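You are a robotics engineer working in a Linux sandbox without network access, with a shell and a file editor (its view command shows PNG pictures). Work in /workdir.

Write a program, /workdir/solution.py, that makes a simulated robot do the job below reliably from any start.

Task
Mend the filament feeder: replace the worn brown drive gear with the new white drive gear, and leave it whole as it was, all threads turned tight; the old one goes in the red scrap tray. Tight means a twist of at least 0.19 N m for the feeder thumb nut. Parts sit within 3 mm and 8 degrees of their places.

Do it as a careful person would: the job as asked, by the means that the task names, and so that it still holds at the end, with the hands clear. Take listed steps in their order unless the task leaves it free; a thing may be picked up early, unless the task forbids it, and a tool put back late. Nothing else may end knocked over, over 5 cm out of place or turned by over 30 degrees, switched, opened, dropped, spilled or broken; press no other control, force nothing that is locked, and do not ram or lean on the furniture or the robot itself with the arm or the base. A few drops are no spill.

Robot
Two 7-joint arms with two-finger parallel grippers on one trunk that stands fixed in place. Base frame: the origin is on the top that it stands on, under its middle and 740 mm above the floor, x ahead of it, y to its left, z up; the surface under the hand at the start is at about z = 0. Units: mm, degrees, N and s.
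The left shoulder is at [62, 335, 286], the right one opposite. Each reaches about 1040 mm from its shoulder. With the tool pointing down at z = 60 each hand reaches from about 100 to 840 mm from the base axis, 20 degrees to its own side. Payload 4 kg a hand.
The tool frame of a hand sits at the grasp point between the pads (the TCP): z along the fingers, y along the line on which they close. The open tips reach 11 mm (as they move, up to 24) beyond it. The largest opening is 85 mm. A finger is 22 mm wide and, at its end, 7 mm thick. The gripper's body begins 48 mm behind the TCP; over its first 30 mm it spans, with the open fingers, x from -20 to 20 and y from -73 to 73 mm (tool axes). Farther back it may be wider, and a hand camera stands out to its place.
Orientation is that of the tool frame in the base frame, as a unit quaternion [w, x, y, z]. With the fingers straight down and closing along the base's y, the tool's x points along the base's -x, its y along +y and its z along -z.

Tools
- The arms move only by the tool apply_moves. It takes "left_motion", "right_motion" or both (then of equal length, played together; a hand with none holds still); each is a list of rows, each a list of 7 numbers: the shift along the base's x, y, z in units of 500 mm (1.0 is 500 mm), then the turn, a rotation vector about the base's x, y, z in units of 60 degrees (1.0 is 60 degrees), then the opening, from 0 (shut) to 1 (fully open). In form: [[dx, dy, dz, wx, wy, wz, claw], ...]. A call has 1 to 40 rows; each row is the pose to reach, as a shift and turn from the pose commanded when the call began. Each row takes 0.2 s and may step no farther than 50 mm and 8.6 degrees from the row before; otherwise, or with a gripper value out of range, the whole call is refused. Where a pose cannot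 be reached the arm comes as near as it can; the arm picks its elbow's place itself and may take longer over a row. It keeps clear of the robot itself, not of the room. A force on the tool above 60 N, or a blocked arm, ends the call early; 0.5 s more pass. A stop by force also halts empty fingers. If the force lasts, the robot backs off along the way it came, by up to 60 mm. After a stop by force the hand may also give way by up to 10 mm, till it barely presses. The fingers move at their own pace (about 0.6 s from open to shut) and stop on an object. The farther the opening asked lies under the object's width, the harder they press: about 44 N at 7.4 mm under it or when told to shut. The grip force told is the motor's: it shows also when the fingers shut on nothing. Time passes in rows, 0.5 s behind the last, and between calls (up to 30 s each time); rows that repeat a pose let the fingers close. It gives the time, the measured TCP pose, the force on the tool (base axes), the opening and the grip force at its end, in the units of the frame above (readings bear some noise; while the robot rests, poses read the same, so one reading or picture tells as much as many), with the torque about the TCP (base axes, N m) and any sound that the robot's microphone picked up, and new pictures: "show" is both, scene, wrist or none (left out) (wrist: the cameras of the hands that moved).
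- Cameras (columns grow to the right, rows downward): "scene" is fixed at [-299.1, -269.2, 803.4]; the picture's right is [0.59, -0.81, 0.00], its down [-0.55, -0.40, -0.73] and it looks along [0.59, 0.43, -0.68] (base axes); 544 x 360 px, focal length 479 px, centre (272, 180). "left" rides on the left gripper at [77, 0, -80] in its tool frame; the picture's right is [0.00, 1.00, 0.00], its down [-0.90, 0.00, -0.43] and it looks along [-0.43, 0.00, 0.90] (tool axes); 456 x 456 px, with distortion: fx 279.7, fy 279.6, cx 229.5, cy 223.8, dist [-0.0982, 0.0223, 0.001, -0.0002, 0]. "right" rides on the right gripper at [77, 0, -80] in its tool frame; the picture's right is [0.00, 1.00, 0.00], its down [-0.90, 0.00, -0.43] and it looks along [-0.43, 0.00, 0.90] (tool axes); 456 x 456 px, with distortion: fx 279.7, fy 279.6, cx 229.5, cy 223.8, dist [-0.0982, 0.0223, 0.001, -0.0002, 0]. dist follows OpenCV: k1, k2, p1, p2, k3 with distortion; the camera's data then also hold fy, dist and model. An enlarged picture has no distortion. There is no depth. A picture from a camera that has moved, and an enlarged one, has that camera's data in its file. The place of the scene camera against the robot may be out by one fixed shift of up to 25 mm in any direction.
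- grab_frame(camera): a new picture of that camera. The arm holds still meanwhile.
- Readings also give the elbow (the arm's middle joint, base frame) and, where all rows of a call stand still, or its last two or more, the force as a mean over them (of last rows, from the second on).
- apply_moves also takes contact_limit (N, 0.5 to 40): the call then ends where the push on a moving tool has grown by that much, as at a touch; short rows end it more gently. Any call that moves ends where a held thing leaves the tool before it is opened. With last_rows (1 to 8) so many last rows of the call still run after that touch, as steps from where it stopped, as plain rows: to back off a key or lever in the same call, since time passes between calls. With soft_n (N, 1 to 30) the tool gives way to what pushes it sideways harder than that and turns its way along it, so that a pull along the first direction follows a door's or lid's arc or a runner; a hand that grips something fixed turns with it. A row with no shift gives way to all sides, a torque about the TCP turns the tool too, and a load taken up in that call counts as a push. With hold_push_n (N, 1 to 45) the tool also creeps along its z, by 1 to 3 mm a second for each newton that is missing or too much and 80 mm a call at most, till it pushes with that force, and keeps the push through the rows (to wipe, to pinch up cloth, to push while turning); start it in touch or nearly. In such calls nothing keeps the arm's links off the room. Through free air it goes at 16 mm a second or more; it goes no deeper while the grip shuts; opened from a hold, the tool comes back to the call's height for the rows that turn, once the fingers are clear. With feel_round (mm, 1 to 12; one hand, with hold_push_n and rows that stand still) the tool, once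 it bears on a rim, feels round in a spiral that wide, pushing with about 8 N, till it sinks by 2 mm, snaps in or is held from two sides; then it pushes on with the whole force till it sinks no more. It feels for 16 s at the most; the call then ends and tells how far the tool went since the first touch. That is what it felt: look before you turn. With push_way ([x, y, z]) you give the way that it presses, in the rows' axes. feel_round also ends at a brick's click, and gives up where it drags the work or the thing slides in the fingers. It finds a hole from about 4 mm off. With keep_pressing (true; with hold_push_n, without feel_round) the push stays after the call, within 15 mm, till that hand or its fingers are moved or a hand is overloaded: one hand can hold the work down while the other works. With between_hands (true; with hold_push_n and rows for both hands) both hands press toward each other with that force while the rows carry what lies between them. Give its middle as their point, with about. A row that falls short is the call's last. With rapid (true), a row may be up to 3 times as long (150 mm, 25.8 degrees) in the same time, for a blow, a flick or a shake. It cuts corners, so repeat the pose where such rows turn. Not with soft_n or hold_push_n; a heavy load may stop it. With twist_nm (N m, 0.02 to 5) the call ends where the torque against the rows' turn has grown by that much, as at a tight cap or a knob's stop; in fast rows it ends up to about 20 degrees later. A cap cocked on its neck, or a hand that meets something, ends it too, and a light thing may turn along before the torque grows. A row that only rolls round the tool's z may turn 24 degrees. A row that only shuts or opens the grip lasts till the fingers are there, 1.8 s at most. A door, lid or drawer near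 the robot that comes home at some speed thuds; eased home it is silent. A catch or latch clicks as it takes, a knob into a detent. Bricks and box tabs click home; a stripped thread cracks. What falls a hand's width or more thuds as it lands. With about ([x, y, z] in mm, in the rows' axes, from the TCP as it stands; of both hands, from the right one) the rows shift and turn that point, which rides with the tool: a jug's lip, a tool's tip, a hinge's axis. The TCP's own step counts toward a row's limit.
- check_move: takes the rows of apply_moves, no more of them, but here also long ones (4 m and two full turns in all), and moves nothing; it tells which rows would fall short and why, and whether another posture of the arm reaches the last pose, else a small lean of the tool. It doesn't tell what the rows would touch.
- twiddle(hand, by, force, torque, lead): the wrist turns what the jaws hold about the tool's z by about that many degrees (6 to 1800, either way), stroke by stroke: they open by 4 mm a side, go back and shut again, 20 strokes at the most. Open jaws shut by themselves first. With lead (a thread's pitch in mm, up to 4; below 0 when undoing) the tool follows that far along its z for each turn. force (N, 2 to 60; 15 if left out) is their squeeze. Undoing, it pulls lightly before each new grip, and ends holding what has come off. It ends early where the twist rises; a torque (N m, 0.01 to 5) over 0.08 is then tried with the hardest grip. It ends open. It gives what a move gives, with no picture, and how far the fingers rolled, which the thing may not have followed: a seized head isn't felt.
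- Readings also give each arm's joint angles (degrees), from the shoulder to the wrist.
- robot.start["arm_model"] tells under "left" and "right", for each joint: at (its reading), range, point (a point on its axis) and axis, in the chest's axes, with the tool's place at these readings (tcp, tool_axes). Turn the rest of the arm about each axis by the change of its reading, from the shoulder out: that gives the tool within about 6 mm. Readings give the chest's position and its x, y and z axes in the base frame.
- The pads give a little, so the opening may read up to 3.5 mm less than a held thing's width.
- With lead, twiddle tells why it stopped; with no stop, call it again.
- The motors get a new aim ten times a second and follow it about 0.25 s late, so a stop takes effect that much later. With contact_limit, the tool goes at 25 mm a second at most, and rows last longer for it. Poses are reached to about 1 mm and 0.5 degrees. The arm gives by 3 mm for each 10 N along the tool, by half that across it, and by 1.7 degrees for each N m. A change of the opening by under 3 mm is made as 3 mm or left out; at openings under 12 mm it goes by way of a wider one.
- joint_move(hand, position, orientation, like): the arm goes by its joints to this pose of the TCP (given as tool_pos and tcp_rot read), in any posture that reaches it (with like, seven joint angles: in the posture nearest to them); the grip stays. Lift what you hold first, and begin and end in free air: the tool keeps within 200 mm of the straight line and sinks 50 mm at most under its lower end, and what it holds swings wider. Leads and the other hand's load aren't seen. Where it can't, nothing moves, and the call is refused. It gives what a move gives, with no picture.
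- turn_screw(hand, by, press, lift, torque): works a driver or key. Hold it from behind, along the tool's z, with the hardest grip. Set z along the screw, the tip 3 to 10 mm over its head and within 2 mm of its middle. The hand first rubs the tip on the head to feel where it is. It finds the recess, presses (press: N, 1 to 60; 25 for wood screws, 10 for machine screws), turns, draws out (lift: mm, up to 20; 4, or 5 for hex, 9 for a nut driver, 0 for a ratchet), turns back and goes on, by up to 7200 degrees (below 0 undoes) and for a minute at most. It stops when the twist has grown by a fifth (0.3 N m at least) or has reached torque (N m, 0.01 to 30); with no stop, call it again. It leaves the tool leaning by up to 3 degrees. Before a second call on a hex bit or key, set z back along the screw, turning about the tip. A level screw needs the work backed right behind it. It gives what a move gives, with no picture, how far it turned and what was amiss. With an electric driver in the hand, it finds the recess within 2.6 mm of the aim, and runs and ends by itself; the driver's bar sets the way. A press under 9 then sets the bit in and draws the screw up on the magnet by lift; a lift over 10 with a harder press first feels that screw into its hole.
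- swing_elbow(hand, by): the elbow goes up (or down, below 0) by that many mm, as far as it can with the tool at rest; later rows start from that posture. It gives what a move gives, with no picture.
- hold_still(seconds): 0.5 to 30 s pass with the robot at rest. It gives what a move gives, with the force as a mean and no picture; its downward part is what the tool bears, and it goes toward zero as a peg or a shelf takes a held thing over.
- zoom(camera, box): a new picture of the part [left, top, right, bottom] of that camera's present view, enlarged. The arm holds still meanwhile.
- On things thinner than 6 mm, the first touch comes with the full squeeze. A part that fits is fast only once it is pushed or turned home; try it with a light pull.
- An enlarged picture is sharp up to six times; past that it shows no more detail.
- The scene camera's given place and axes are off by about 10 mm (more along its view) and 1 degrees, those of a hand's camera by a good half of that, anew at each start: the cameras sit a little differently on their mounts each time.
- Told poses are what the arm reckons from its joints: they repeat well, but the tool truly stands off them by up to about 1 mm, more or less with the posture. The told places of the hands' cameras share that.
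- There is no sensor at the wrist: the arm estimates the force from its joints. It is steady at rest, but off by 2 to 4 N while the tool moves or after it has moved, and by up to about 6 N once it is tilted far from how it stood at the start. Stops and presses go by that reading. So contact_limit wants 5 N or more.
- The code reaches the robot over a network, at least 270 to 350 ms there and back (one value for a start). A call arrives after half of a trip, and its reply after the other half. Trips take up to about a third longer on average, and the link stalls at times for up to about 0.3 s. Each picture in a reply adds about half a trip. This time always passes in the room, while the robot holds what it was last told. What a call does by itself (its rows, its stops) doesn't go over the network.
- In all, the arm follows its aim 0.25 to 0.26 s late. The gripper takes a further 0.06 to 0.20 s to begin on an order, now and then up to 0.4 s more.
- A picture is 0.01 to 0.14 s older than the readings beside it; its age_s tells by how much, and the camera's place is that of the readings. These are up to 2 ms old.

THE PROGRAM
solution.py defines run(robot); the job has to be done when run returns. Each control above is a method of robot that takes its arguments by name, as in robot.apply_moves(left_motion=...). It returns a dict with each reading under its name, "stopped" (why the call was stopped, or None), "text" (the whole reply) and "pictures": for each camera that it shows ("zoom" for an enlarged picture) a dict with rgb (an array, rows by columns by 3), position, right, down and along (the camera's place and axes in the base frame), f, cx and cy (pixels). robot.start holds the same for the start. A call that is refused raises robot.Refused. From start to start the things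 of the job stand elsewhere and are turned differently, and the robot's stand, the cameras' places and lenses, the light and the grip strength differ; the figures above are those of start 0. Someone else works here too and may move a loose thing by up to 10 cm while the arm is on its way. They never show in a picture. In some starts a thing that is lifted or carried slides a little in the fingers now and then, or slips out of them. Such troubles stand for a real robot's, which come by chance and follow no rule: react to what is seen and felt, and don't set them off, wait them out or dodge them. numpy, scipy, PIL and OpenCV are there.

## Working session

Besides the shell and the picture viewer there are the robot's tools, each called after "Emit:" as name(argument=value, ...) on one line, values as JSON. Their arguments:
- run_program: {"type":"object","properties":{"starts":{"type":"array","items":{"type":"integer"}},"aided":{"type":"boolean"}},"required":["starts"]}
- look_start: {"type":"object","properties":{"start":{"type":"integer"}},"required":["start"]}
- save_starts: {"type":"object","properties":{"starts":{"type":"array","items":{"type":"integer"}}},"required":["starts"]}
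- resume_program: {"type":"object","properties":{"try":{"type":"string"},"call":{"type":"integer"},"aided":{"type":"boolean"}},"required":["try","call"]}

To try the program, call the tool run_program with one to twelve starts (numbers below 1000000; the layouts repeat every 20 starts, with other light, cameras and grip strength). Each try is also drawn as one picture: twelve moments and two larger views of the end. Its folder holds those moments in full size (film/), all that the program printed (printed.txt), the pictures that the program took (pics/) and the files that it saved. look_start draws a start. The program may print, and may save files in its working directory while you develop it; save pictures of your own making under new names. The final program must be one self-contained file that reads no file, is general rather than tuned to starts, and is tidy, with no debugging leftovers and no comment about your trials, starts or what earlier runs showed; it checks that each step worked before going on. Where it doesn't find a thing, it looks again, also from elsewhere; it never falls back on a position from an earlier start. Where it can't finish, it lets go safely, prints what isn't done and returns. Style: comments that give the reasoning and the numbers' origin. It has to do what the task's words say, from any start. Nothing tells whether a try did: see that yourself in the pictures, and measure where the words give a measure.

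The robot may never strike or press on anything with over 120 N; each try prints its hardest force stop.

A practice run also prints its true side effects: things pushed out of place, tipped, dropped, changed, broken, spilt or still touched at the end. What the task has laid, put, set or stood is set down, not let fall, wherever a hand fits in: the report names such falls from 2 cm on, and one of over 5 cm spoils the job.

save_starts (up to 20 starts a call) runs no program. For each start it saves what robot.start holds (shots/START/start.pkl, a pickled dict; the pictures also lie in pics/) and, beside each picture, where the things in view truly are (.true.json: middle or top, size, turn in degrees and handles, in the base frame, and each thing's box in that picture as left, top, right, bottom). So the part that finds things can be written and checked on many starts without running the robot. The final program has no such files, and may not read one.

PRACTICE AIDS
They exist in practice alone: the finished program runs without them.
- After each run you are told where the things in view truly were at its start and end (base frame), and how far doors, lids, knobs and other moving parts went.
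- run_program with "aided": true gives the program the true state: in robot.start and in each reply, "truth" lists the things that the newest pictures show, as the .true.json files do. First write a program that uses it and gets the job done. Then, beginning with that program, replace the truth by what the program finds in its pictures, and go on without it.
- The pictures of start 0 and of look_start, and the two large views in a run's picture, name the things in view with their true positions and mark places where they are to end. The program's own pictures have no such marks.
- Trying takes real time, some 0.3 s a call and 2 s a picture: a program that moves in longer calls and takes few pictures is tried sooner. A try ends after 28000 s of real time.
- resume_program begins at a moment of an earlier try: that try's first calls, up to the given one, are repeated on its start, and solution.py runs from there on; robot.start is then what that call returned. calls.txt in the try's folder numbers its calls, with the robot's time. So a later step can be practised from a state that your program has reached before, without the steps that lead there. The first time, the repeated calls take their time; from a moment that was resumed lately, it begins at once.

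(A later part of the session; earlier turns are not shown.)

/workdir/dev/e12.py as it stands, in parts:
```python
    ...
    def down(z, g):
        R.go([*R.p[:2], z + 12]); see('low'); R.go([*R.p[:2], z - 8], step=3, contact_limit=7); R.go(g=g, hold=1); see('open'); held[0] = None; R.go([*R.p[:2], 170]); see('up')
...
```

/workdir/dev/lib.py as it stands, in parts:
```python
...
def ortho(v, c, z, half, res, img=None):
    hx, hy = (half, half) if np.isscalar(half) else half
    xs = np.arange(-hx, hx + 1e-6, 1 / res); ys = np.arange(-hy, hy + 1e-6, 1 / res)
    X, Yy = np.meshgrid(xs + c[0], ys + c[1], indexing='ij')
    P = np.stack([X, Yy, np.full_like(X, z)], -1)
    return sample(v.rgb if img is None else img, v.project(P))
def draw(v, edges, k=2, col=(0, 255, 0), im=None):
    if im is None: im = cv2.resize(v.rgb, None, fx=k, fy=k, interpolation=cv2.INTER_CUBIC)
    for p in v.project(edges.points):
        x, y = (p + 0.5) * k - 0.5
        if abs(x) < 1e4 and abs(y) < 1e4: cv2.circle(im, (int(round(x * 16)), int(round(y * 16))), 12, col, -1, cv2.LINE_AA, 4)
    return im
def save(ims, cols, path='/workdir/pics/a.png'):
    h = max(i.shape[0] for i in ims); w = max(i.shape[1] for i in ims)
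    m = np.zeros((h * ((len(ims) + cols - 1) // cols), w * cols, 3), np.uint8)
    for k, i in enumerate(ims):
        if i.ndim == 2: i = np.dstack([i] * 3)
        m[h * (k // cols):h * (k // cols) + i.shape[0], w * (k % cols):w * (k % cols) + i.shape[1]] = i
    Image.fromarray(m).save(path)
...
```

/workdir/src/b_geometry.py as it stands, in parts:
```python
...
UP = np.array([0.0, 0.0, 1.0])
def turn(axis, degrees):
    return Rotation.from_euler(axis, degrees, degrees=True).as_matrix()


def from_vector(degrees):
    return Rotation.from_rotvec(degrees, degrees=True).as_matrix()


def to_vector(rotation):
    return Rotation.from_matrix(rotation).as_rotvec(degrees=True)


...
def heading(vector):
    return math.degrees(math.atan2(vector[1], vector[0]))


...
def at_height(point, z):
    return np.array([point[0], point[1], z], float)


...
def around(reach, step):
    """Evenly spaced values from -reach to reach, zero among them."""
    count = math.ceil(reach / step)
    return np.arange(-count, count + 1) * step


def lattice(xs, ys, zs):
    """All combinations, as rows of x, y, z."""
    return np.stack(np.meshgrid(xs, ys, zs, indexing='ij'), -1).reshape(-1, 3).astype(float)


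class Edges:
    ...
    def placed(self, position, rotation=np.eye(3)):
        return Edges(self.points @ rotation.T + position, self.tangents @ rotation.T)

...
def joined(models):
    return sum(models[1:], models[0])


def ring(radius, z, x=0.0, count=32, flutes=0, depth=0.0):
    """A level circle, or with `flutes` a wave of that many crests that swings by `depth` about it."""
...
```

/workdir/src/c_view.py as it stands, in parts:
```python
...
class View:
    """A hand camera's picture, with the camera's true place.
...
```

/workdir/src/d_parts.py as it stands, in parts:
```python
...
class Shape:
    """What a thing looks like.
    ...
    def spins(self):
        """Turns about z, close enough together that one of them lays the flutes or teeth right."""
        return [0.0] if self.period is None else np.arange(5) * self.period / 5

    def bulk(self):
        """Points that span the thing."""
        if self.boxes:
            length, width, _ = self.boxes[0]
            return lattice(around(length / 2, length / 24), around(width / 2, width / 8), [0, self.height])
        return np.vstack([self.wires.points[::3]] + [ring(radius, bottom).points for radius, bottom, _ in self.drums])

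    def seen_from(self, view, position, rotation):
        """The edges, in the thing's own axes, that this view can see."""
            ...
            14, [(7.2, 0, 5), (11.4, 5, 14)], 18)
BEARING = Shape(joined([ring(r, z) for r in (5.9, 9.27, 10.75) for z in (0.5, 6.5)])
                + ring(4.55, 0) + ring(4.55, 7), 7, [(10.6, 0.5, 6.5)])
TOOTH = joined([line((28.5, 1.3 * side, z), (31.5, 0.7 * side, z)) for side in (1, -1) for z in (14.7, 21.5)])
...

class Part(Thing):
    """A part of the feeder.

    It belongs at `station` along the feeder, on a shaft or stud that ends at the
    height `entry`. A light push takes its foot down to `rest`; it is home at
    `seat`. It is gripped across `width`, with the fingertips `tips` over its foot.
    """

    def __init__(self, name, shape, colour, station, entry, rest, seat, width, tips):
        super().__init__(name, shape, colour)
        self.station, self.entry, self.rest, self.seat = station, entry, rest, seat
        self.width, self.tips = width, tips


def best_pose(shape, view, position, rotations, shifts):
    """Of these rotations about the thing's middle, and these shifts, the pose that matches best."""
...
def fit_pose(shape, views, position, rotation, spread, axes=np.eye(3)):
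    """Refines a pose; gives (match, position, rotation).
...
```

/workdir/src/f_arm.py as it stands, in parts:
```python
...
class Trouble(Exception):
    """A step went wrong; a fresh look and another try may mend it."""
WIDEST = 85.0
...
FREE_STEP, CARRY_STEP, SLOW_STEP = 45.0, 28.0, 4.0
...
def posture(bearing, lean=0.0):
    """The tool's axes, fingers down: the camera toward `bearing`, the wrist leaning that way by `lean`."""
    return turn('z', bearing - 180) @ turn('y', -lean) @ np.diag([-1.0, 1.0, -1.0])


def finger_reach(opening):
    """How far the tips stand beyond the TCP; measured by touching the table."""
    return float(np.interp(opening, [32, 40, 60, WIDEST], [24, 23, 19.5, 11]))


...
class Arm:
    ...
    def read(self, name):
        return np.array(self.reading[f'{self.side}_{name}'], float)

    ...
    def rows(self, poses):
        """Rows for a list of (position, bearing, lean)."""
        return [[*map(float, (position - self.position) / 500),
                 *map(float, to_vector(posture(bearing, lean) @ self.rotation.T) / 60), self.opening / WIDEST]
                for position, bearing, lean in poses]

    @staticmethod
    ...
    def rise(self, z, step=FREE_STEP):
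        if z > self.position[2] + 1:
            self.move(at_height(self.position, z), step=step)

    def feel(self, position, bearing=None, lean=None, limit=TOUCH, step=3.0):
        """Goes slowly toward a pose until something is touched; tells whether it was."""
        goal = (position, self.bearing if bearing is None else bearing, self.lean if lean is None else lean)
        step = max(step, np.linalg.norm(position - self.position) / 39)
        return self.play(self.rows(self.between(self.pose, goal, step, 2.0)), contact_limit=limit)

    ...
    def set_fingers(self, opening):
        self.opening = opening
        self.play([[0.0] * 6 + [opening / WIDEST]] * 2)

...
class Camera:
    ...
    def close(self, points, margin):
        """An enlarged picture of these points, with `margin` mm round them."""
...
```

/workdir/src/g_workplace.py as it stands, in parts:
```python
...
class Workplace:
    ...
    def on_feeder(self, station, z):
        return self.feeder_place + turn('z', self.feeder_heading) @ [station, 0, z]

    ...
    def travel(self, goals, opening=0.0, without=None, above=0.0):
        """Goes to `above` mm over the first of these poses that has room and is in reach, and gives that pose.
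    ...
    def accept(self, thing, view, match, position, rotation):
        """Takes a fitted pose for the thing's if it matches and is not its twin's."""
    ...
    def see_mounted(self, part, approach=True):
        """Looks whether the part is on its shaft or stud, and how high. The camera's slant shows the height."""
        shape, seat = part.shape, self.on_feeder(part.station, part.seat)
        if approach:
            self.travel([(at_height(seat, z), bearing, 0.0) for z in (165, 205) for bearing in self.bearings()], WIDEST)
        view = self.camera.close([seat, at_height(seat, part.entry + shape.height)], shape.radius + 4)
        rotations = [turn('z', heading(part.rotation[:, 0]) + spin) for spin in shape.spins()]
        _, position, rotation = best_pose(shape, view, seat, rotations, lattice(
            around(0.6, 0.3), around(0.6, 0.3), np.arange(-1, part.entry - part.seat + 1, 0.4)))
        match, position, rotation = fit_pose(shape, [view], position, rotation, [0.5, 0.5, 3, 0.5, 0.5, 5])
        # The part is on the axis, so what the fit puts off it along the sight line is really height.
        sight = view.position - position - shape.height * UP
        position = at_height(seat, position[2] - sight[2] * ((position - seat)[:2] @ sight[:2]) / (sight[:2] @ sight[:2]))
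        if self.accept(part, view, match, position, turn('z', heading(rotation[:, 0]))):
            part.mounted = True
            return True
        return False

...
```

```bash
cd /workdir; cat > dev/t5.py <<'EOF'
exec(open('dev/lib.py').read())
P = {n: (p, t) for n, p, t in pickle.load(open('runs/016_start0/pics.pkl', 'rb'))}
mount = np.array([-3.41,-4.84,3.02,0.33,-0.16,-0.43])
ims = []
for n in (164, 169, 235, 239):
    v = View(P[n][0]['zoom'], mount)
    t = [t for t in P[n][1] if 'bearing' in t['name']][0]
    pos = np.array(t['centre']) - [0, 0, 3.5]
    m, p, R = fit_pose(BEARING, [v], *best_pose(BEARING, v, pos, [np.eye(3)], lattice(around(2, .3), around(2, .3), [0]))[1:], [2, 2, 0.01, .01, .01, 5])
    print(n, m, p, pos)
    ims.append(cv2.resize(v.rgb, None, fx=1, fy=1))
    ims.append(draw(v, BEARING.seen_from(v, p, R).placed(p, R), 1))
save(ims, 4)
EOF
python3 dev/t5.py
```

```text
164 0.4903189822865135 [183.66994654 179.73254737  82.50074125] [184.  180.   82.5]
169 0.6055389798837589 [310.35881781 279.69926405  17.50107098] [311.  280.   17.5]
235 0.52631647063632 [313.18785852 279.86520272   9.50068809] [314.  280.    9.5]
239 0.5412817619658272 [185.01419399 178.04616037  89.50108963] [186.  178.   89.5]
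```

View /workdir/pics/a.png

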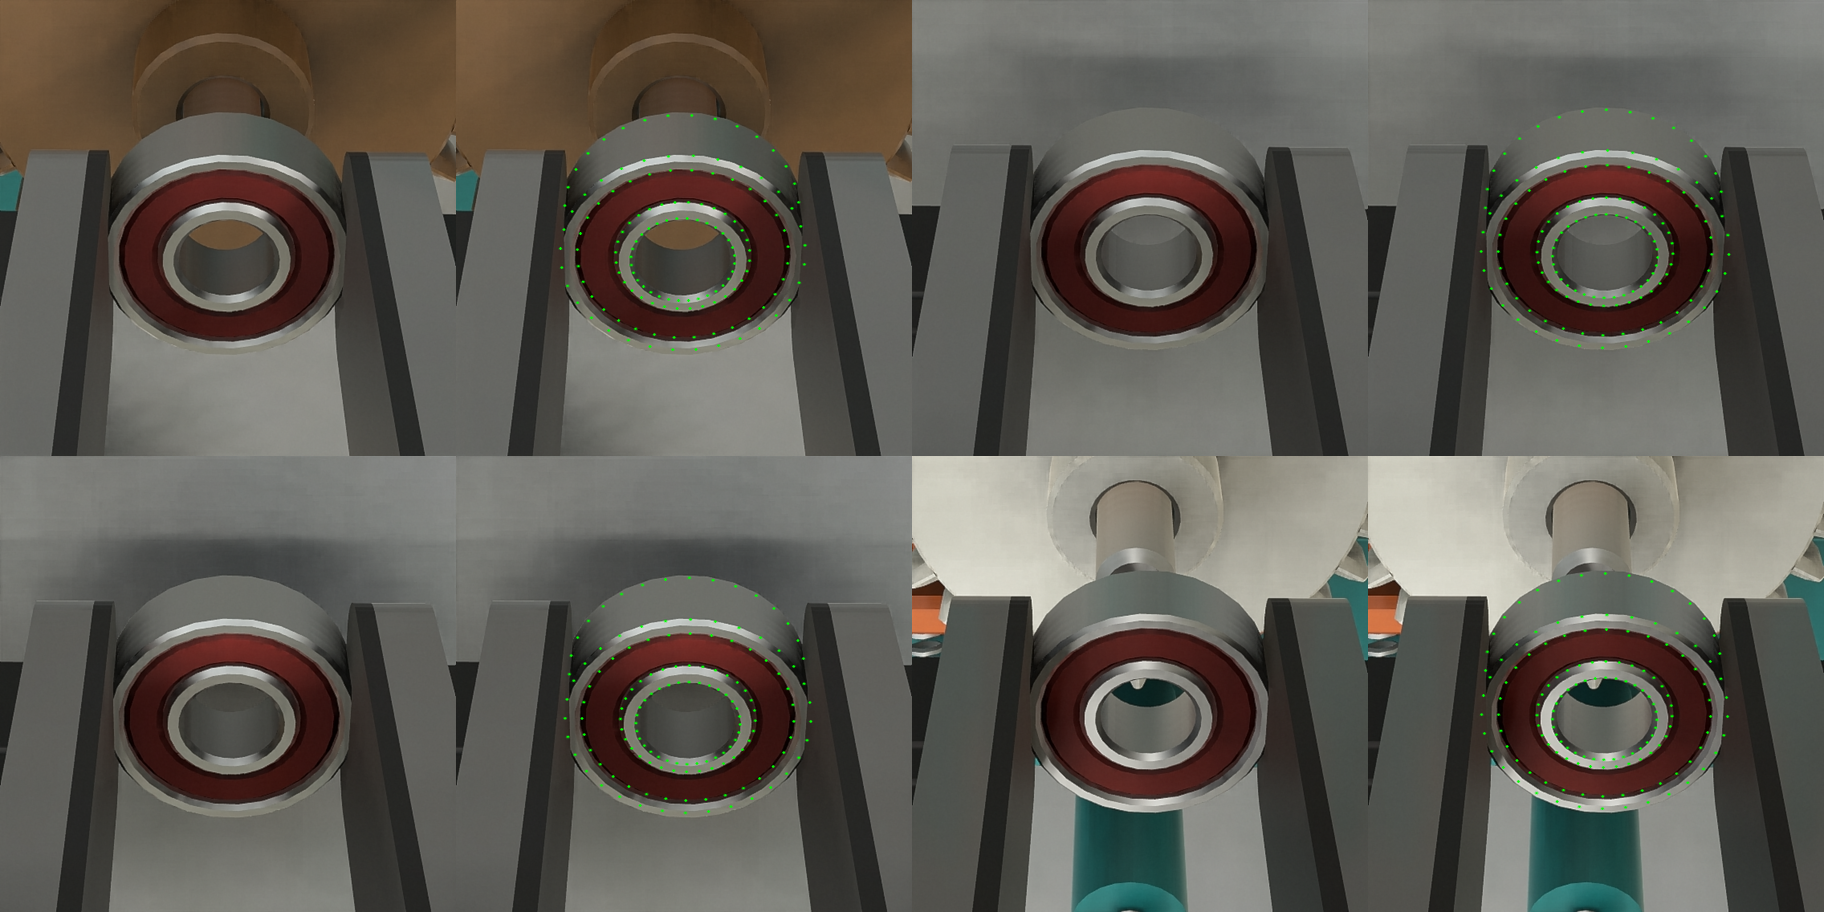

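```bash
cd /workdir; cat > dev/t6.py <<'EOF'
exec(open('dev/lib.py').read())
P = {n: (p, t) for n, p, t in pickle.load(open('runs/016_start0/pics.pkl', 'rb'))}
mount = np.array([-3.41,-4.84,3.02,0.33,-0.16,-0.43])
ims = []
for n in (164, 239):
    v = View(P[n][0]['zoom'], mount)
    t = [t for t in P[n][1] if 'bearing' in t['name']][0]
    top = np.array(t['centre']) + [0, 0, 3.5]
    o = ortho(v, top, top[2], 13, 30)
    ims.append(o)
    for r in range(1, 13):
        pass
save(ims, 2)
EOF
python3 dev/t6.py
```

```text
(no output)
```

View /workdir/pics/a.png

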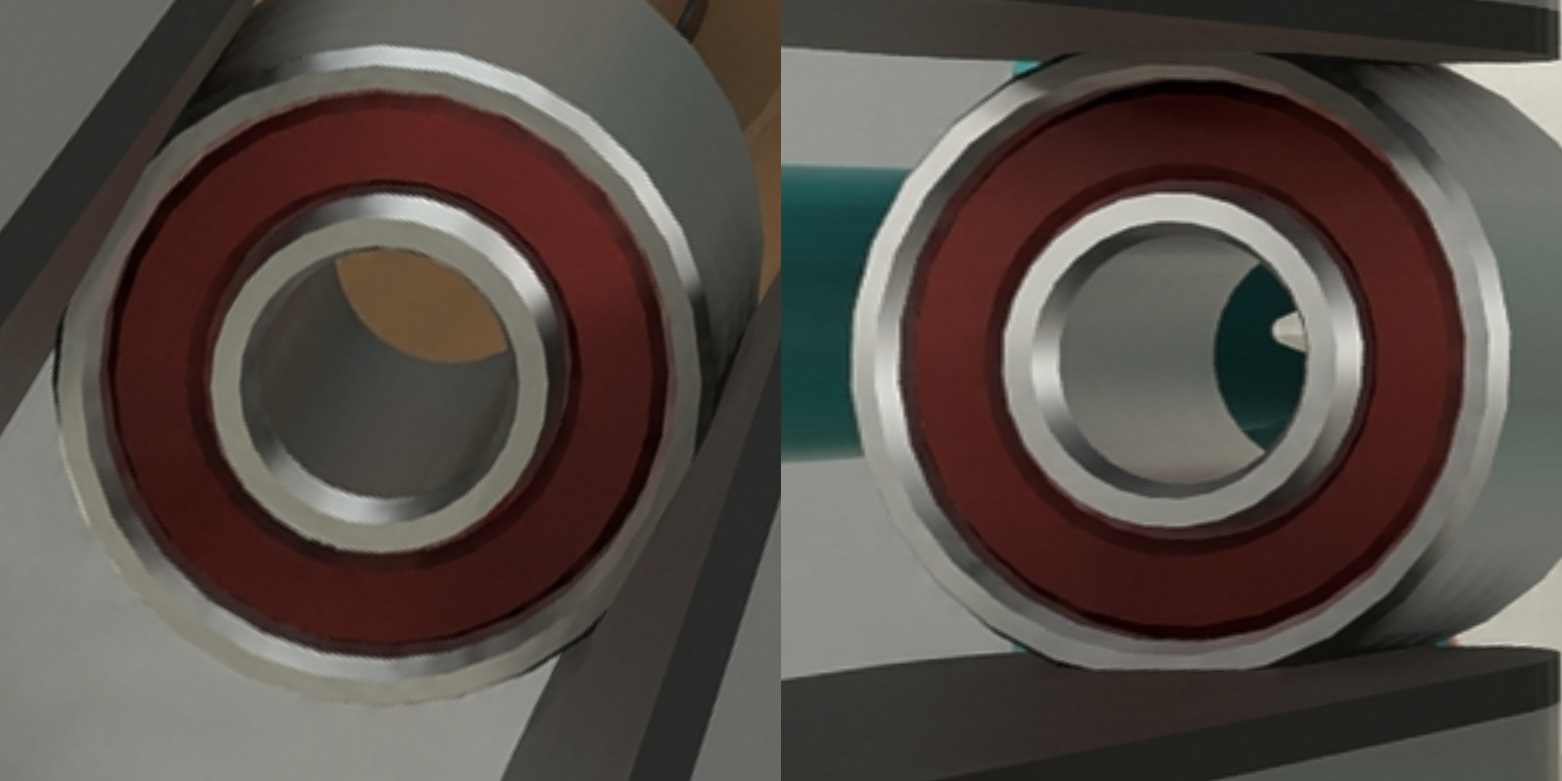

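```bash
cd /workdir; grep -v "= travel" runs/016_start0/log.txt | awk '/take_off feed wheel/,/take_off thumb nut by the gear/' | cut -c1-230;  grep -v "= travel" runs/016_start0/log.txt | awk '/put_on gear cover/,/end$/' | cut -c1-230
```

```text
   63.9 c052 take_off feed wheel
   63.9 c052   locate feed wheel
   68.7 c055     = accept True feed wheel m0.66 mid [184.29, 219.53, 93.08] R(h93.9 t0.0) TRUE [([185.0, 220.0, 94.0], -90.0, 0)]
   68.7 c055   pick_up feed wheel
   74.8 c059     = take_hold hold [-0.31, -0.01, 30.11] w 32.0 F 44
   77.0 c060     apply_moves {} [184.1, 220.0, 133.8] w 32.0 F [0.7, -1.4, -0.4] T [0.35, 0.04, -0.04] ['heard: pop']
   77.0 c061     = measure_hold True [0.47, 0.22] hold [0.76, -0.89, 29.81] lean 0.9 w 32.0 mid [183.09, 220.55, 113.5] TRUE [([184.0, 221.0, 113.0], -90.0, 1)]
   77.0 c061   set_down [300.0, 220.0, 0.0] .
   83.5 c066     = measure_hold True [0.55] hold [0.24, -0.8, 29.26] lean 1.1 w 32.0 mid [299.6, 219.84, 30.14] TRUE [([301.0, 220.0, 30.0], -90.0, 1)]
   88.1 c069     apply_moves {'contact_limit': 6.5} [300.8, 219.8, 29.9] w 32.0 F [0.0, -1.8, 2.0] T [0.33, -0.14, 0.0] touch
   89.7 c070 take_off thumb nut by the wheel
   89.7 c070   locate thumb nut by the wheel
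   94.5 c075     = accept True thumb nut by the wheel m0.59 mid [184.25, 271.53, 85.48] R(h92.4 t0.0) TRUE [([185.0, 272.0, 86.0], -90.0, 0), ([185.0, 128.0, 86.0], -90.0, 0)]
   94.5 c075   pick_up thumb nut by the wheel
  169.8 c081     twiddle {'hand': 'right', 'by': -1800, 'force': 15, 'lead': -1.0} [184.9, 272.1, 108.6] w 37.2 F [0.5, -1.4, 0.0] T [0.08, 0.04, 0.03] ['fingers rolled: -700.0']
  171.2 c083     = accept True thumb nut by the wheel m0.64 mid [184.25, 271.53, 87.93] R(h107.6 t0.0) TRUE [([185.0, 272.0, 88.0], -111.0, 0), ([185.0, 128.0, 86.0], -90.0, 0)]
  241.9 c085     twiddle {'hand': 'right', 'by': -1800, 'force': 15, 'lead': -1.0} [184.5, 272.1, 112.0] w 37.2 F [0.2, -1.7, 0.5] T [0.15, -0.03, 0.1] ['fingers rolled: -720.0']
  243.3 c087     = accept True thumb nut by the wheel m0.64 mid [184.25, 271.53, 89.7] R(h107.3 t0.0) TRUE [([185.0, 272.0, 90.0], -111.0, 0), ([185.0, 128.0, 86.0], -90.0, 0)]
  313.4 c089     twiddle {'hand': 'right', 'by': -1800, 'force': 15, 'lead': -1.0} [185.0, 272.1, 112.7] w 37.2 F [1.0, -1.9, -0.1] T [0.28, 0.17, 0.05] ['fingers rolled: -720.0']
  314.8 c091     = accept True thumb nut by the wheel m0.66 mid [184.25, 271.53, 91.72] R(h107.5 t0.0) TRUE [([185.0, 272.0, 92.0], -111.0, 0), ([185.0, 128.0, 86.0], -90.0, 0)]
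  335.3 c093     twiddle {'hand': 'right', 'by': -1800, 'force': 15, 'lead': -1.0} [185.4, 272.0, 117.4] w 24.8 F [1.4, -2.0, -1.4] T [0.21, 0.19, 0.14] ['fingers rolled: -180.0', 'stopped: it has come off its thread and is still 
  335.3 c093     = take_hold hold [0.09, -0.02, 28.0] w 24.8 F 44
  336.2 c095     = measure_hold True [0.57] hold [0.11, -0.87, 27.56] lean -0.3 w 24.8 mid [184.62, 271.53, 100.34] TRUE [([186.0, 271.0, 100.0], 69.0, 0), ([185.0, 128.0, 86.0], -90.0, 0)]
  336.2 c095   set_down [280.0, -20.0, 0.0] .
  343.0 c100     = measure_hold True [0.64] hold [-0.08, -0.87, 27.69] lean 0.2 w 24.8 mid [279.98, -19.44, 26.71] TRUE [([281.0, -20.0, 26.0], 59.0, 0), ([185.0, 128.0, 86.0], -90.0, 0)]
  347.5 c103     apply_moves {'contact_limit': 6.5} [280.8, -19.8, 28.2] w 24.8 F [0.7, -0.5, 1.7] T [0.01, 0.09, 0.09] touch
  349.1 c104 take_off thumb nut by the gear
  788.5 c302 put_on gear cover
  788.5 c302   locate gear cover
  792.1 c305     = accept True gear cover m0.77 mid [420.54, -99.32, 6.0] R(h90.2 t0.0) TRUE [([421.0, -99.0, 6.0], -90.0, 0)]
  792.1 c305   pick_up gear cover
  798.6 c309     = take_hold hold [-0.02, -0.02, 24.3] w 40.0 F 43
  800.0 c311     = measure_hold True [0.77] hold [0.15, -0.64, 24.64] lean -0.0 w 40.0 mid [420.16, -98.62, 16.46] TRUE [([421.0, -98.0, 16.0], -90.0, 0)]
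  800.0 c311   slide_on gear cover
  808.7 c316     = measure_hold True [0.75] hold [-0.38, -0.66, 24.06] lean 0.1 w 40.0 mid [183.4, 198.94, 115.84] TRUE [([184.0, 199.0, 116.0], -90.0, 0)]
  815.9 c320     apply_moves {'contact_limit': 6.5} [184.6, 200.0, 98.3] w 40.0 F [0.7, -1.8, 0.5] T [0.25, -0.04, 0.09] touch
  815.9 c320   = slide_on foot [183.98, 199.65, 74.24]
  819.0 c324   = accept True gear cover m0.71 mid [184.31, 199.53, 78.6] R(h90.1 t0.0) TRUE [([185.0, 200.0, 80.0], -90.0, 0)]
  819.0 c324 put_on thumb nut by the gear
  819.0 c324   locate thumb nut by the gear
  822.9 c327     = accept True thumb nut by the gear m0.44 mid [238.97, -71.22, 7.0] R(h-59.1 t0.0) TRUE [([281.0, -20.0, 7.0], 59.0, 0), ([240.0, -71.0, 7.0], 118.0, 0)]
  822.9 c327   pick_up thumb nut by the gear
  831.1 c332     TROUBLE the fingers did not get the thumb nut by the gear
  831.1 c332 free_hand
  832.5 c333 put_on thumb nut by the gear
  832.5 c333   locate thumb nut by the gear
  834.3 c336     = accept False thumb nut by the gear m0.01 mid [232.33, -81.44, 7.0] R(h-44.8 t0.0) TRUE [([281.0, -20.0, 7.0], 59.0, 0), ([145.0, -60.0, 7.0], 117.0, 0)]
  842.3 c342     search thumb nut by the gear .
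  847.4 c345       = accept False thumb nut by the gear m0.44 mid [279.91, -20.16, 7.0] R(h-46.6 t0.0) TRUE [([281.0, -20.0, 7.0], 59.0, 0), ([145.0, -60.0, 7.0], 117.0, 0)]
  850.6 c348       = accept True thumb nut by the gear m0.44 mid [144.11, -59.98, 7.0] R(h-60.3 t0.0) TRUE [([281.0, -20.0, 7.0], 59.0, 0), ([145.0, -60.0, 7.0], 117.0, 0)]
  850.6 c348   pick_up thumb nut by the gear
  858.1 c353     = take_hold hold [-0.24, -0.0, 28.4] w 24.8 F 44
  859.5 c355     = measure_hold True [0.58] hold [0.24, -0.92, 27.96] lean -0.5 w 24.8 mid [143.25, -59.22, 17.74] TRUE [([281.0, -20.0, 7.0], 59.0, 0), ([144.0, -60.0, 17.0], 117.0, 0)]
  859.5 c355   slide_on thumb nut by the gear
  865.5 c360     = measure_hold True [0.6] hold [0.19, -0.72, 27.6] lean -0.5 w 24.8 mid [184.51, 126.97, 105.99] TRUE [([281.0, -20.0, 7.0], 59.0, 0), ([185.0, 127.0, 105.0], 117.0, 0)]
  870.9 c364     apply_moves {'contact_limit': 6.5} [184.9, 128.0, 113.1] w 24.8 F [0.1, -1.7, 0.3] T [0.11, 0.02, 0.09] touch
  870.9 c364   = slide_on foot [184.18, 128.26, 85.5]
  933.5 c365   twiddle {'hand': 'right', 'by': np.float64(1800.0), 'force': 15, 'lead': 1.0, 'torque': 0.3} [185.1, 127.8, 110.4] w 36.4 F [0.2, -1.4, -1.0] T [0.2, 0.16, 0.05] ['fingers rolled: 920.0']
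  934.9 c367   = accept True thumb nut by the gear m0.62 mid [184.36, 127.53, 89.28] R(h-61.2 t0.0) TRUE [([281.0, -20.0, 7.0], 59.0, 0), ([185.0, 128.0, 89.0], -82.0, 0)]
 1008.2 c369   twiddle {'hand': 'right', 'by': np.float64(1432.6150683846506), 'force': 15, 'lead': 1.0, 'torque': 0.3} [185.0, 127.8, 108.8] w 36.4 F [0.9, -0.8, -0.6] T [0.01, 0.23, 0.1] ['fingers rolled: 900.0']
 1009.9 c371   = accept True thumb nut by the gear m0.61 mid [184.36, 127.53, 86.76] R(h-59.0 t0.0) TRUE [([281.0, -20.0, 7.0], 59.0, 0), ([185.0, 128.0, 87.0], 101.0, 0)]
 1061.6 c374   twiddle {'hand': 'right', 'by': np.float64(524.7420568314972), 'force': 15, 'lead': 1.0, 'torque': 0.3} [185.1, 128.1, 107.3] w 37.2 F [0.3, -1.2, -0.9] T [0.09, 0.02, 0.12] ['fingers rolled: 332.0', 'stopped: the t
 1063.0 c376   = accept True thumb nut by the gear m0.69 mid [184.36, 127.53, 86.09] R(h-46.4 t0.0) TRUE [([281.0, -20.0, 7.0], 59.0, 0), ([185.0, 128.0, 86.0], 113.0, 0)]
 1080.8 c378   twiddle {'hand': 'right', 'by': 90, 'force': 15, 'lead': 1.0, 'torque': 0.45} [184.9, 127.9, 107.3] w 36.4 F [1.8, -1.9, -0.8] T [0.14, 0.29, 0.05] ['fingers rolled: 90.0']
 1089.1 c383   = accept True thumb nut by the gear m0.66 mid [184.36, 127.53, 85.38] R(h-37.0 t0.0) TRUE [([281.0, -20.0, 7.0], 59.0, 0), ([185.0, 128.0, 86.0], 105.0, 0)]
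 1089.1 c383 put_on thumb nut by the wheel
 1089.1 c383   locate thumb nut by the wheel
 1091.9 c386     = accept True thumb nut by the wheel m0.44 mid [280.05, -20.17, 7.0] R(h97.4 t0.0) TRUE [([281.0, -20.0, 7.0], 59.0, 0), ([185.0, 128.0, 86.0], 105.0, 0)]
 1091.9 c386   pick_up thumb nut by the wheel
 1098.4 c390     = take_hold hold [0.05, -0.05, 28.2] w 24.8 F 44
 1099.8 c392     = measure_hold True [0.64] hold [0.65, -1.05, 27.51] lean 0.2 w 24.8 mid [279.7, -19.3, 18.08] TRUE [([281.0, -20.0, 17.0], 59.0, 0), ([185.0, 128.0, 86.0], 105.0, 0)]
 1099.8 c392   slide_on thumb nut by the wheel
 1106.3 c397     = measure_hold True [0.62] hold [0.38, -0.76, 27.22] lean 0.2 w 24.8 mid [185.18, 271.4, 105.18] TRUE [([186.0, 271.0, 104.0], 59.0, 0), ([185.0, 128.0, 86.0], 105.0, 0)]
 1111.8 c401     apply_moves {'contact_limit': 6.5} [184.9, 271.1, 113.0] w 24.8 F [-0.6, -1.8, 0.8] T [0.11, 0.0, 0.14] touch
 1111.8 c401   = slide_on foot [184.22, 271.79, 85.79]
 1174.5 c402   twiddle {'hand': 'right', 'by': np.float64(1800.0), 'force': 15, 'lead': 1.0, 'torque': 0.3} [184.6, 271.7, 110.8] w 37.2 F [1.9, -2.5, -1.2] T [0.4, 0.32, 0.05] ['fingers rolled: 910.0']
 1175.8 c404   = accept True thumb nut by the wheel m0.68 mid [184.25, 271.53, 89.34] R(h104.5 t0.0) TRUE [([185.0, 272.0, 89.0], -132.0, 0), ([185.0, 128.0, 86.0], 105.0, 0)]
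 1248.3 c406   twiddle {'hand': 'right', 'by': np.float64(1454.09395841156), 'force': 15, 'lead': 1.0, 'torque': 0.3} [184.8, 271.3, 108.3] w 37.2 F [0.8, -3.0, -1.6] T [0.5, 0.19, 0.03] ['fingers rolled: 900.0']
 1249.7 c408   = accept True thumb nut by the wheel m0.68 mid [184.25, 271.53, 86.86] R(h105.3 t0.0) TRUE [([185.0, 272.0, 87.0], 49.0, 0), ([185.0, 128.0, 86.0], 105.0, 0)]
 1291.1 c410   twiddle {'hand': 'right', 'by': np.float64(560.8959326165741), 'force': 15, 'lead': 1.0, 'torque': 0.3} [184.6, 272.1, 107.4] w 36.7 F [0.1, -1.9, -1.5] T [0.18, 0.09, 0.11] ['fingers rolled: 322.0', 'stopped: the t
 1292.5 c412   = accept True thumb nut by the wheel m0.64 mid [184.25, 271.53, 86.02] R(h105.9 t0.0) TRUE [([185.0, 272.0, 86.0], 50.0, 0), ([185.0, 128.0, 86.0], 105.0, 0)]
 1328.3 c416   twiddle {'hand': 'right', 'by': 90, 'force': 15, 'lead': 1.0, 'torque': 0.45} [184.9, 272.0, 106.7] w 37.2 F [0.9, -1.5, -0.5] T [0.14, 0.14, 0.06] ['fingers rolled: 90.0']
 1338.6 c422   = accept True thumb nut by the wheel m0.61 mid [184.25, 271.53, 85.82] R(h110.0 t0.0) TRUE [([185.0, 272.0, 86.0], 36.0, 0), ([185.0, 128.0, 86.0], 105.0, 0)]
 1338.6 c422 put_on feed wheel
 1338.6 c422   locate feed wheel
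 1341.9 c425     = accept True feed wheel m0.51 mid [300.27, 220.09, 9.5] R(h93.6 t0.0) TRUE [([301.0, 220.0, 10.0], -90.0, 0)]
 1341.9 c425   pick_up feed wheel
 1349.2 c430     = take_hold hold [0.51, 0.05, 29.6] w 32.0 F 44
 1350.7 c432     = measure_hold True [0.56] hold [0.48, -0.68, 29.91] lean -0.1 w 32.0 mid [299.34, 220.43, 19.89] TRUE [([300.0, 221.0, 20.0], -90.0, 0)]
 1350.7 c432   slide_on feed wheel
 1354.9 c436     = measure_hold True [0.49, 0.49] hold [0.7, -1.03, 29.43] lean -0.3 w 32.0 mid [184.02, 219.05, 119.57] TRUE [([185.0, 219.0, 119.0], -90.0, 0)]
 1361.7 c440     apply_moves {'contact_limit': 6.5} [185.3, 219.1, 115.1] w 32.0 F [0.4, -1.7, 0.8] T [0.24, 0.2, 0.16] touch
 1361.7 c440   = slide_on foot [184.31, 219.84, 85.67]
 1364.8 c444   = accept True feed wheel m0.66 mid [184.29, 219.53, 94.03] R(h93.6 t0.0) TRUE [([185.0, 220.0, 95.0], -90.0, 0)]
 1364.8 c444   press feed wheel 25
 1372.2 c448     apply_moves {'hold_push_n': 25} [184.0, 219.8, 127.4] w 10.4 F [0.1, -10.2, 24.2] T [-0.1, 0.5, 0.17] ['heard: snap']
 1377.6 c454   = accept True feed wheel m0.67 mid [184.29, 219.53, 93.24] R(h92.0 t0.0) TRUE [([185.0, 220.0, 94.0], -92.0, 0)]
 1380.5 c458   = accept True feed wheel m0.67 mid [184.29, 219.53, 93.13] R(h92.0 t0.0) TRUE [([185.0, 220.0, 94.0], -92.0, 0)]
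 1383.1 c459 end
```

```bash
cd /workdir; ls runs/018_start8/pics runs/018_start8/film; python3 - <<'EOF'
exec(open('dev/lib.py').read())
fs = sorted(glob.glob('runs/018_start8/pics/*zoom*.png'))
ims = [np.array(Image.open(f).convert('RGB')) for f in (fs[0], fs[1], fs[-2], fs[-1])]
g = sorted(glob.glob('runs/018_start8/film/*'))
ims += [cv2.resize(np.array(Image.open(f).convert('RGB')), (912, 600))[:456] for f in g[3:4]]
save(ims[:4], 4)
EOF
```

```text
runs/018_start8/film:
00_0s.png
01_10s.png
02_28s.png
03_41s.png
04_55s.png
05_74s.png
06_85s.png
07_173s.png
08_317s.png
09_411s.png
10_581s.png
11_639s.png

runs/018_start8/pics:
178_zoom.json
178_zoom.png
183_zoom.json
183_zoom.png
187_zoom.json
187_zoom.png
190_zoom.json
190_zoom.png
193_zoom.json
193_zoom.png
196_zoom.json
196_zoom.png
198_zoom.json
198_zoom.png
200_zoom.json
200_zoom.png
204_zoom.json
204_zoom.png
208_zoom.json
208_zoom.png
```

View /workdir/pics/a.png

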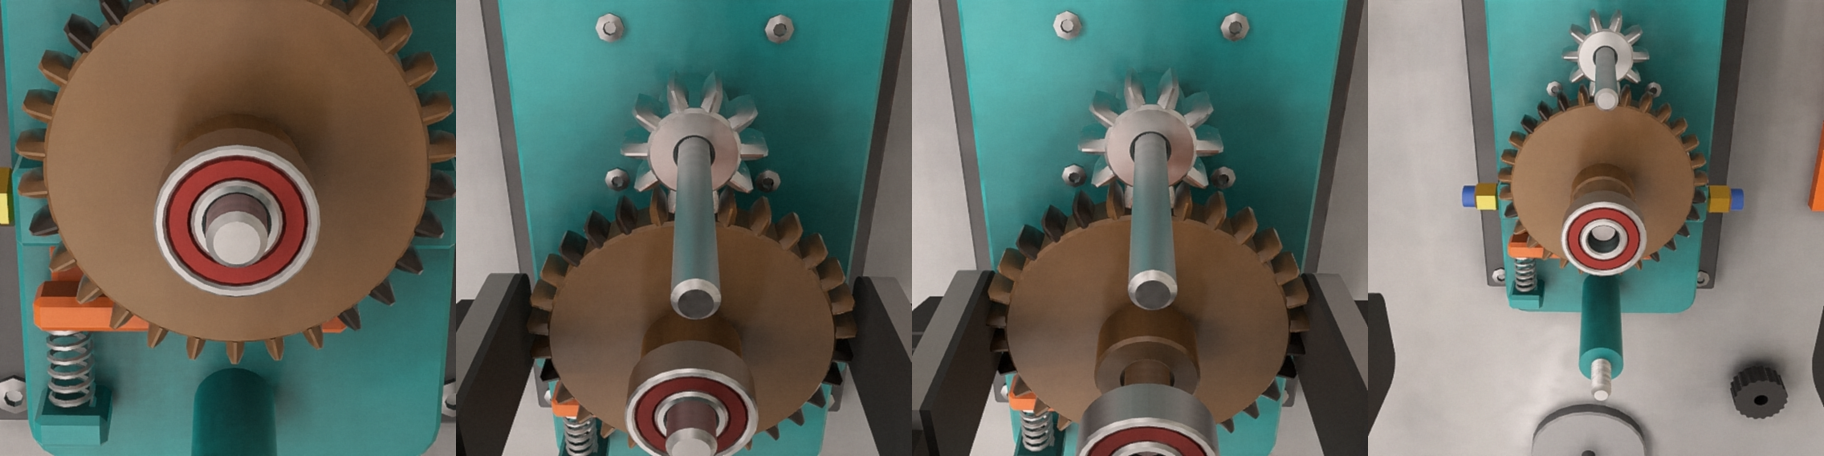

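```bash
cd /workdir; cp -r src /tmp/src_v1; python3 - <<'EOF'
import re
def sub(path, old, new, count=1):
    s = open(path).read(); assert old in s, (path, old); open(path, 'w').write(s.replace(old, new, count))
d = 'src/d_parts.py'
sub(d, '''BEARING = Shape(joined([ring(r, z) for r in (5.9, 9.27, 10.75) for z in (0.5, 6.5)])
                + ring(4.55, 0) + ring(4.55, 7), 7, [(10.6, 0.5, 6.5)])''',
'''BEARING = Shape(joined([ring(9.3, z, count=48) for z in (0.6, 6.4)] + [ring(r, z) for r in (4.55, 5.5) for z in (0, 7)])
                + ring(11, 0.5), 7, [(10.6, 0.5, 6.4)])''')
sub(d, '''class Part(Thing):
    """A part of the feeder.

    It belongs at `station` along the feeder, on a shaft or stud that ends at the
    height `entry`. A light push takes its foot down to `rest`; it is home at
    `seat`. It is gripped across `width`, with the fingertips `tips` over its foot.
    """

    def __init__(self, name, shape, colour, station, entry, rest, seat, width, tips):
        super().__init__(name, shape, colour)
        self.station, self.entry, self.rest, self.seat = station, entry, rest, seat
        self.width, self.tips = width, tips
''', '''class Post:
    """A shaft or stud at `station` along the feeder, which ends at the height `top`.

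    The arm's and the camera's errors change with the posture, but they repeat. So
    the post's `place` is noted anew when a part is gripped on it, along with the
    hand's `bearing`, and parts go back on at that place and bearing.
    """

    def __init__(self, station, top):
        self.station, self.top = station, top
        self.place, self.bearing = None, None


class Part(Thing):
    """A part of the feeder.

    A light push takes its foot down its `post` to `rest`; it is home at `seat`.
    It is gripped across `width`, with the fingertips `tips` over its foot.
    """

    def __init__(self, name, shape, colour, post, rest, seat, width, tips):
        super().__init__(name, shape, colour)
        self.post, self.rest, self.seat = post, rest, seat
        self.width, self.tips = width, tips
''')
f = 'src/f_arm.py'
sub(f, '''        return [[*map(float, (position - self.position) / 500),
                 *map(float, to_vector(posture(bearing, lean) @ self.rotation.T) / 60), self.opening / WIDEST]
                for position, bearing, lean in poses]
''', '''        rows = []
        for position, bearing, lean in poses:
            turned = to_vector(posture(bearing, lean) @ self.rotation.T)
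            if abs(turned[2] - (bearing - self.bearing)) > 180:
                # Past half a turn the shortest rotation vector points the wrong way round.
                turned *= 1 - 360 / np.linalg.norm(turned)
            rows.append([*map(float, (position - self.position) / 500), *map(float, turned / 60), self.opening / WIDEST])
        return rows
''')
g = 'src/g_workplace.py'
sub(g, '''        shape, seat = part.shape, self.on_feeder(part.station, part.seat)
''', '''        shape, post = part.shape, part.post
        seat = at_height(post.place, part.seat)
''')
sub(g, "at_height(seat, part.entry + shape.height)", "at_height(seat, post.top + shape.height)")
sub(g, '''            around(0.6, 0.3), around(0.6, 0.3), np.arange(-1, part.entry - part.seat + 1, 0.4)))''',
'''            around(0.9, 0.3), around(0.9, 0.3), np.arange(-1, post.top - part.seat + 1, 0.4)))''')
sub(g, '''        if self.accept(part, view, match, position, turn('z', heading(rotation[:, 0]))):
            part.mounted = True''', '''        if post.bearing is None and position[2] < part.seat + 3:
            # Until the post's place has been noted, its error shows as a false height of up to 2 mm.
            position = seat
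        if self.accept(part, view, match, position, turn('z', heading(rotation[:, 0]))):
            part.mounted = True''')
EOF
cat > src/h_job.py <<'EOF'


# ---------------------------------------------------------------------------
# Holding and carrying
# ---------------------------------------------------------------------------

class Handling(Workplace):
    """Gripping, carrying and setting down."""

    def grip_poses(self, part):
        """Ways to grip a part, the best first. A small lean reaches closer to the arm's own foot."""
        angle = heading(part.rotation[:, 0])
        # In steps of 30 degrees from the feeder's heading the wheel's flutes always come back the same way.
        bearings = [angle, angle + 180] if part.shape.boxes else self.bearings()
        for lean in (0, 8, 16):
            tips = part.position + (part.tips + 11 * math.sin(math.radians(lean))) * UP
            for bearing in bearings:
                yield tips - finger_reach(part.width) * posture(bearing, lean)[:, 2], bearing, lean

    def reach_round(self, part):
        """Brings the open fingers round a part."""
        goal = self.travel(self.grip_poses(part), part.width + 20, without=part, above=part.shape.height - part.tips + 6)
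        self.lower(goal[0], f'the fingers met something before they were round the {part.name}')

    def lower(self, position, complaint):
        """Feels the way down to where nothing should be touched. A lone touch may be the reading's noise."""
        if self.arm.feel(position) and self.arm.feel(position) and self.arm.position[2] > position[2] + 1.5:
            raise Trouble(complaint)

    def grip(self, part):
        """Shuts the fingers on a part and notes how it sits in them."""
        self.arm.set_fingers(0)
        if abs(self.arm.width - part.width) > 3.5:
            raise Trouble(f'the fingers did not get the {part.name}')
        self.held = part
        self.hold_position = (part.position - self.arm.position) @ self.arm.rotation
        self.hold_rotation = self.arm.rotation.T @ part.rotation
        # The fingers have centred it between them.
        self.hold_position[1] -= (self.hold_position + self.hold_rotation @ part.shape.middle)[1]
        if self.measure_hold(height_known=True) and part.mounted and part.position[2] < part.seat + 0.1:
            part.post.place, part.post.bearing = at_height(self.held_pose()[0], 0), self.arm.bearing

    def held_pose(self):
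        return self.arm.position + self.arm.rotation @ self.hold_position, self.arm.rotation @ self.hold_rotation

    def measure_hold(self, height_known=False):
        """Looks how the part sits in the fingers; tells whether it could be made out.

        The slanted camera cannot tell a shift along the fingers from one across them.
        So what it shows is put down to a level shift while the part's height is known
        from what it stands on, and to sliding down while it hangs.
        """
        part, shape, axes = self.held, self.held.shape, turn('z', self.arm.bearing)
        if self.arm.width < part.width - 5:
            raise Trouble(f'the {part.name} is no longer in the fingers')
        position, rotation = self.held_pose()
        view = self.camera.close(shape.bulk() @ rotation.T + position, 10)
        along, across = around(7, 0.2), around(1.2, 0.2)
        shifts = (lattice(along, across, [0]) if height_known else lattice([0], across, along)) @ axes.T
        # Between flat pads a part may also swing about the line on which they close.
        spread = [2 if height_known else 0.01, 1, 0.01 if height_known else 2, 0.01, 3, 0.01 if shape.boxes else 10]
        match = 0.0
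        for swings in ([0], around(30, 4)):
            rotations = [from_vector(swing * axes[:, 1]) @ rotation @ turn('z', spin)
                         for swing in sorted(swings, key=abs) for spin in shape.spins()]
            fitted = fit_pose(shape, [view], *best_pose(shape, view, position, rotations, shifts)[1:], spread, axes)
            if fitted[0] > match + 0.03:
                match, best = fitted[0], fitted[1:]
            if match > shape.in_hand:
                break
        if match < 0.6 * shape.in_hand:
            return False
        self.hold_position = (best[0] - self.arm.position) @ self.arm.rotation
        self.hold_rotation = self.arm.rotation.T @ best[1]
        # The part is truly midway between the fingers: what shows off that is the camera's own error.
        self.camera.mount[0] -= np.clip(self.hold_position[1], -1, 1)
        self.hold_position[1] = 0.0
        return True

    @property
    def hold_lean(self):
        """The lean of the hand at which the held part is upright."""
        return math.degrees(math.atan2(-self.hold_rotation[0, 2], -self.hold_rotation[2, 2]))

    def carrying_pose(self, foot, bearing):
        """The hand's pose that has the held part upright with its foot here."""
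        # A lean within the measure's own error is left out.
        lean = self.hold_lean if abs(self.hold_lean) > 1.5 else 0.0
        return foot - posture(bearing, lean) @ self.hold_position, bearing, lean

    def let_go(self):
        part = self.held
        position, rotation = self.held_pose()
        part.position, part.rotation, self.held = position, turn('z', heading(rotation[:, 0])), None
        self.arm.set_fingers(part.width + 18)

    def lift(self):
        """Draws the held part slowly off its post or the table."""
        part = self.held
        clear = part.post.top + 6 if part.mounted else part.position[2] + 10
        self.arm.rise(self.arm.position[2] + clear - self.held_pose()[0][2], SLOW_STEP)
        part.mounted = False
        if not self.measure_hold():
            raise Trouble(f'the {part.name} does not sit in the fingers as it should')

    def pick_up(self, part):
        self.reach_round(part)
        self.grip(part)
        self.lift()

    def set_down(self, places):
        """Stands the held part on the first of these places (foot, bearing) that the hand gets to."""
        poses = {(*pose[0], pose[1] % 360): foot for foot, bearing in places
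                 for pose in [self.carrying_pose(foot + 6 * UP, bearing)]}
        raise NotImplementedError
EOF
```

```text
(no output)
```

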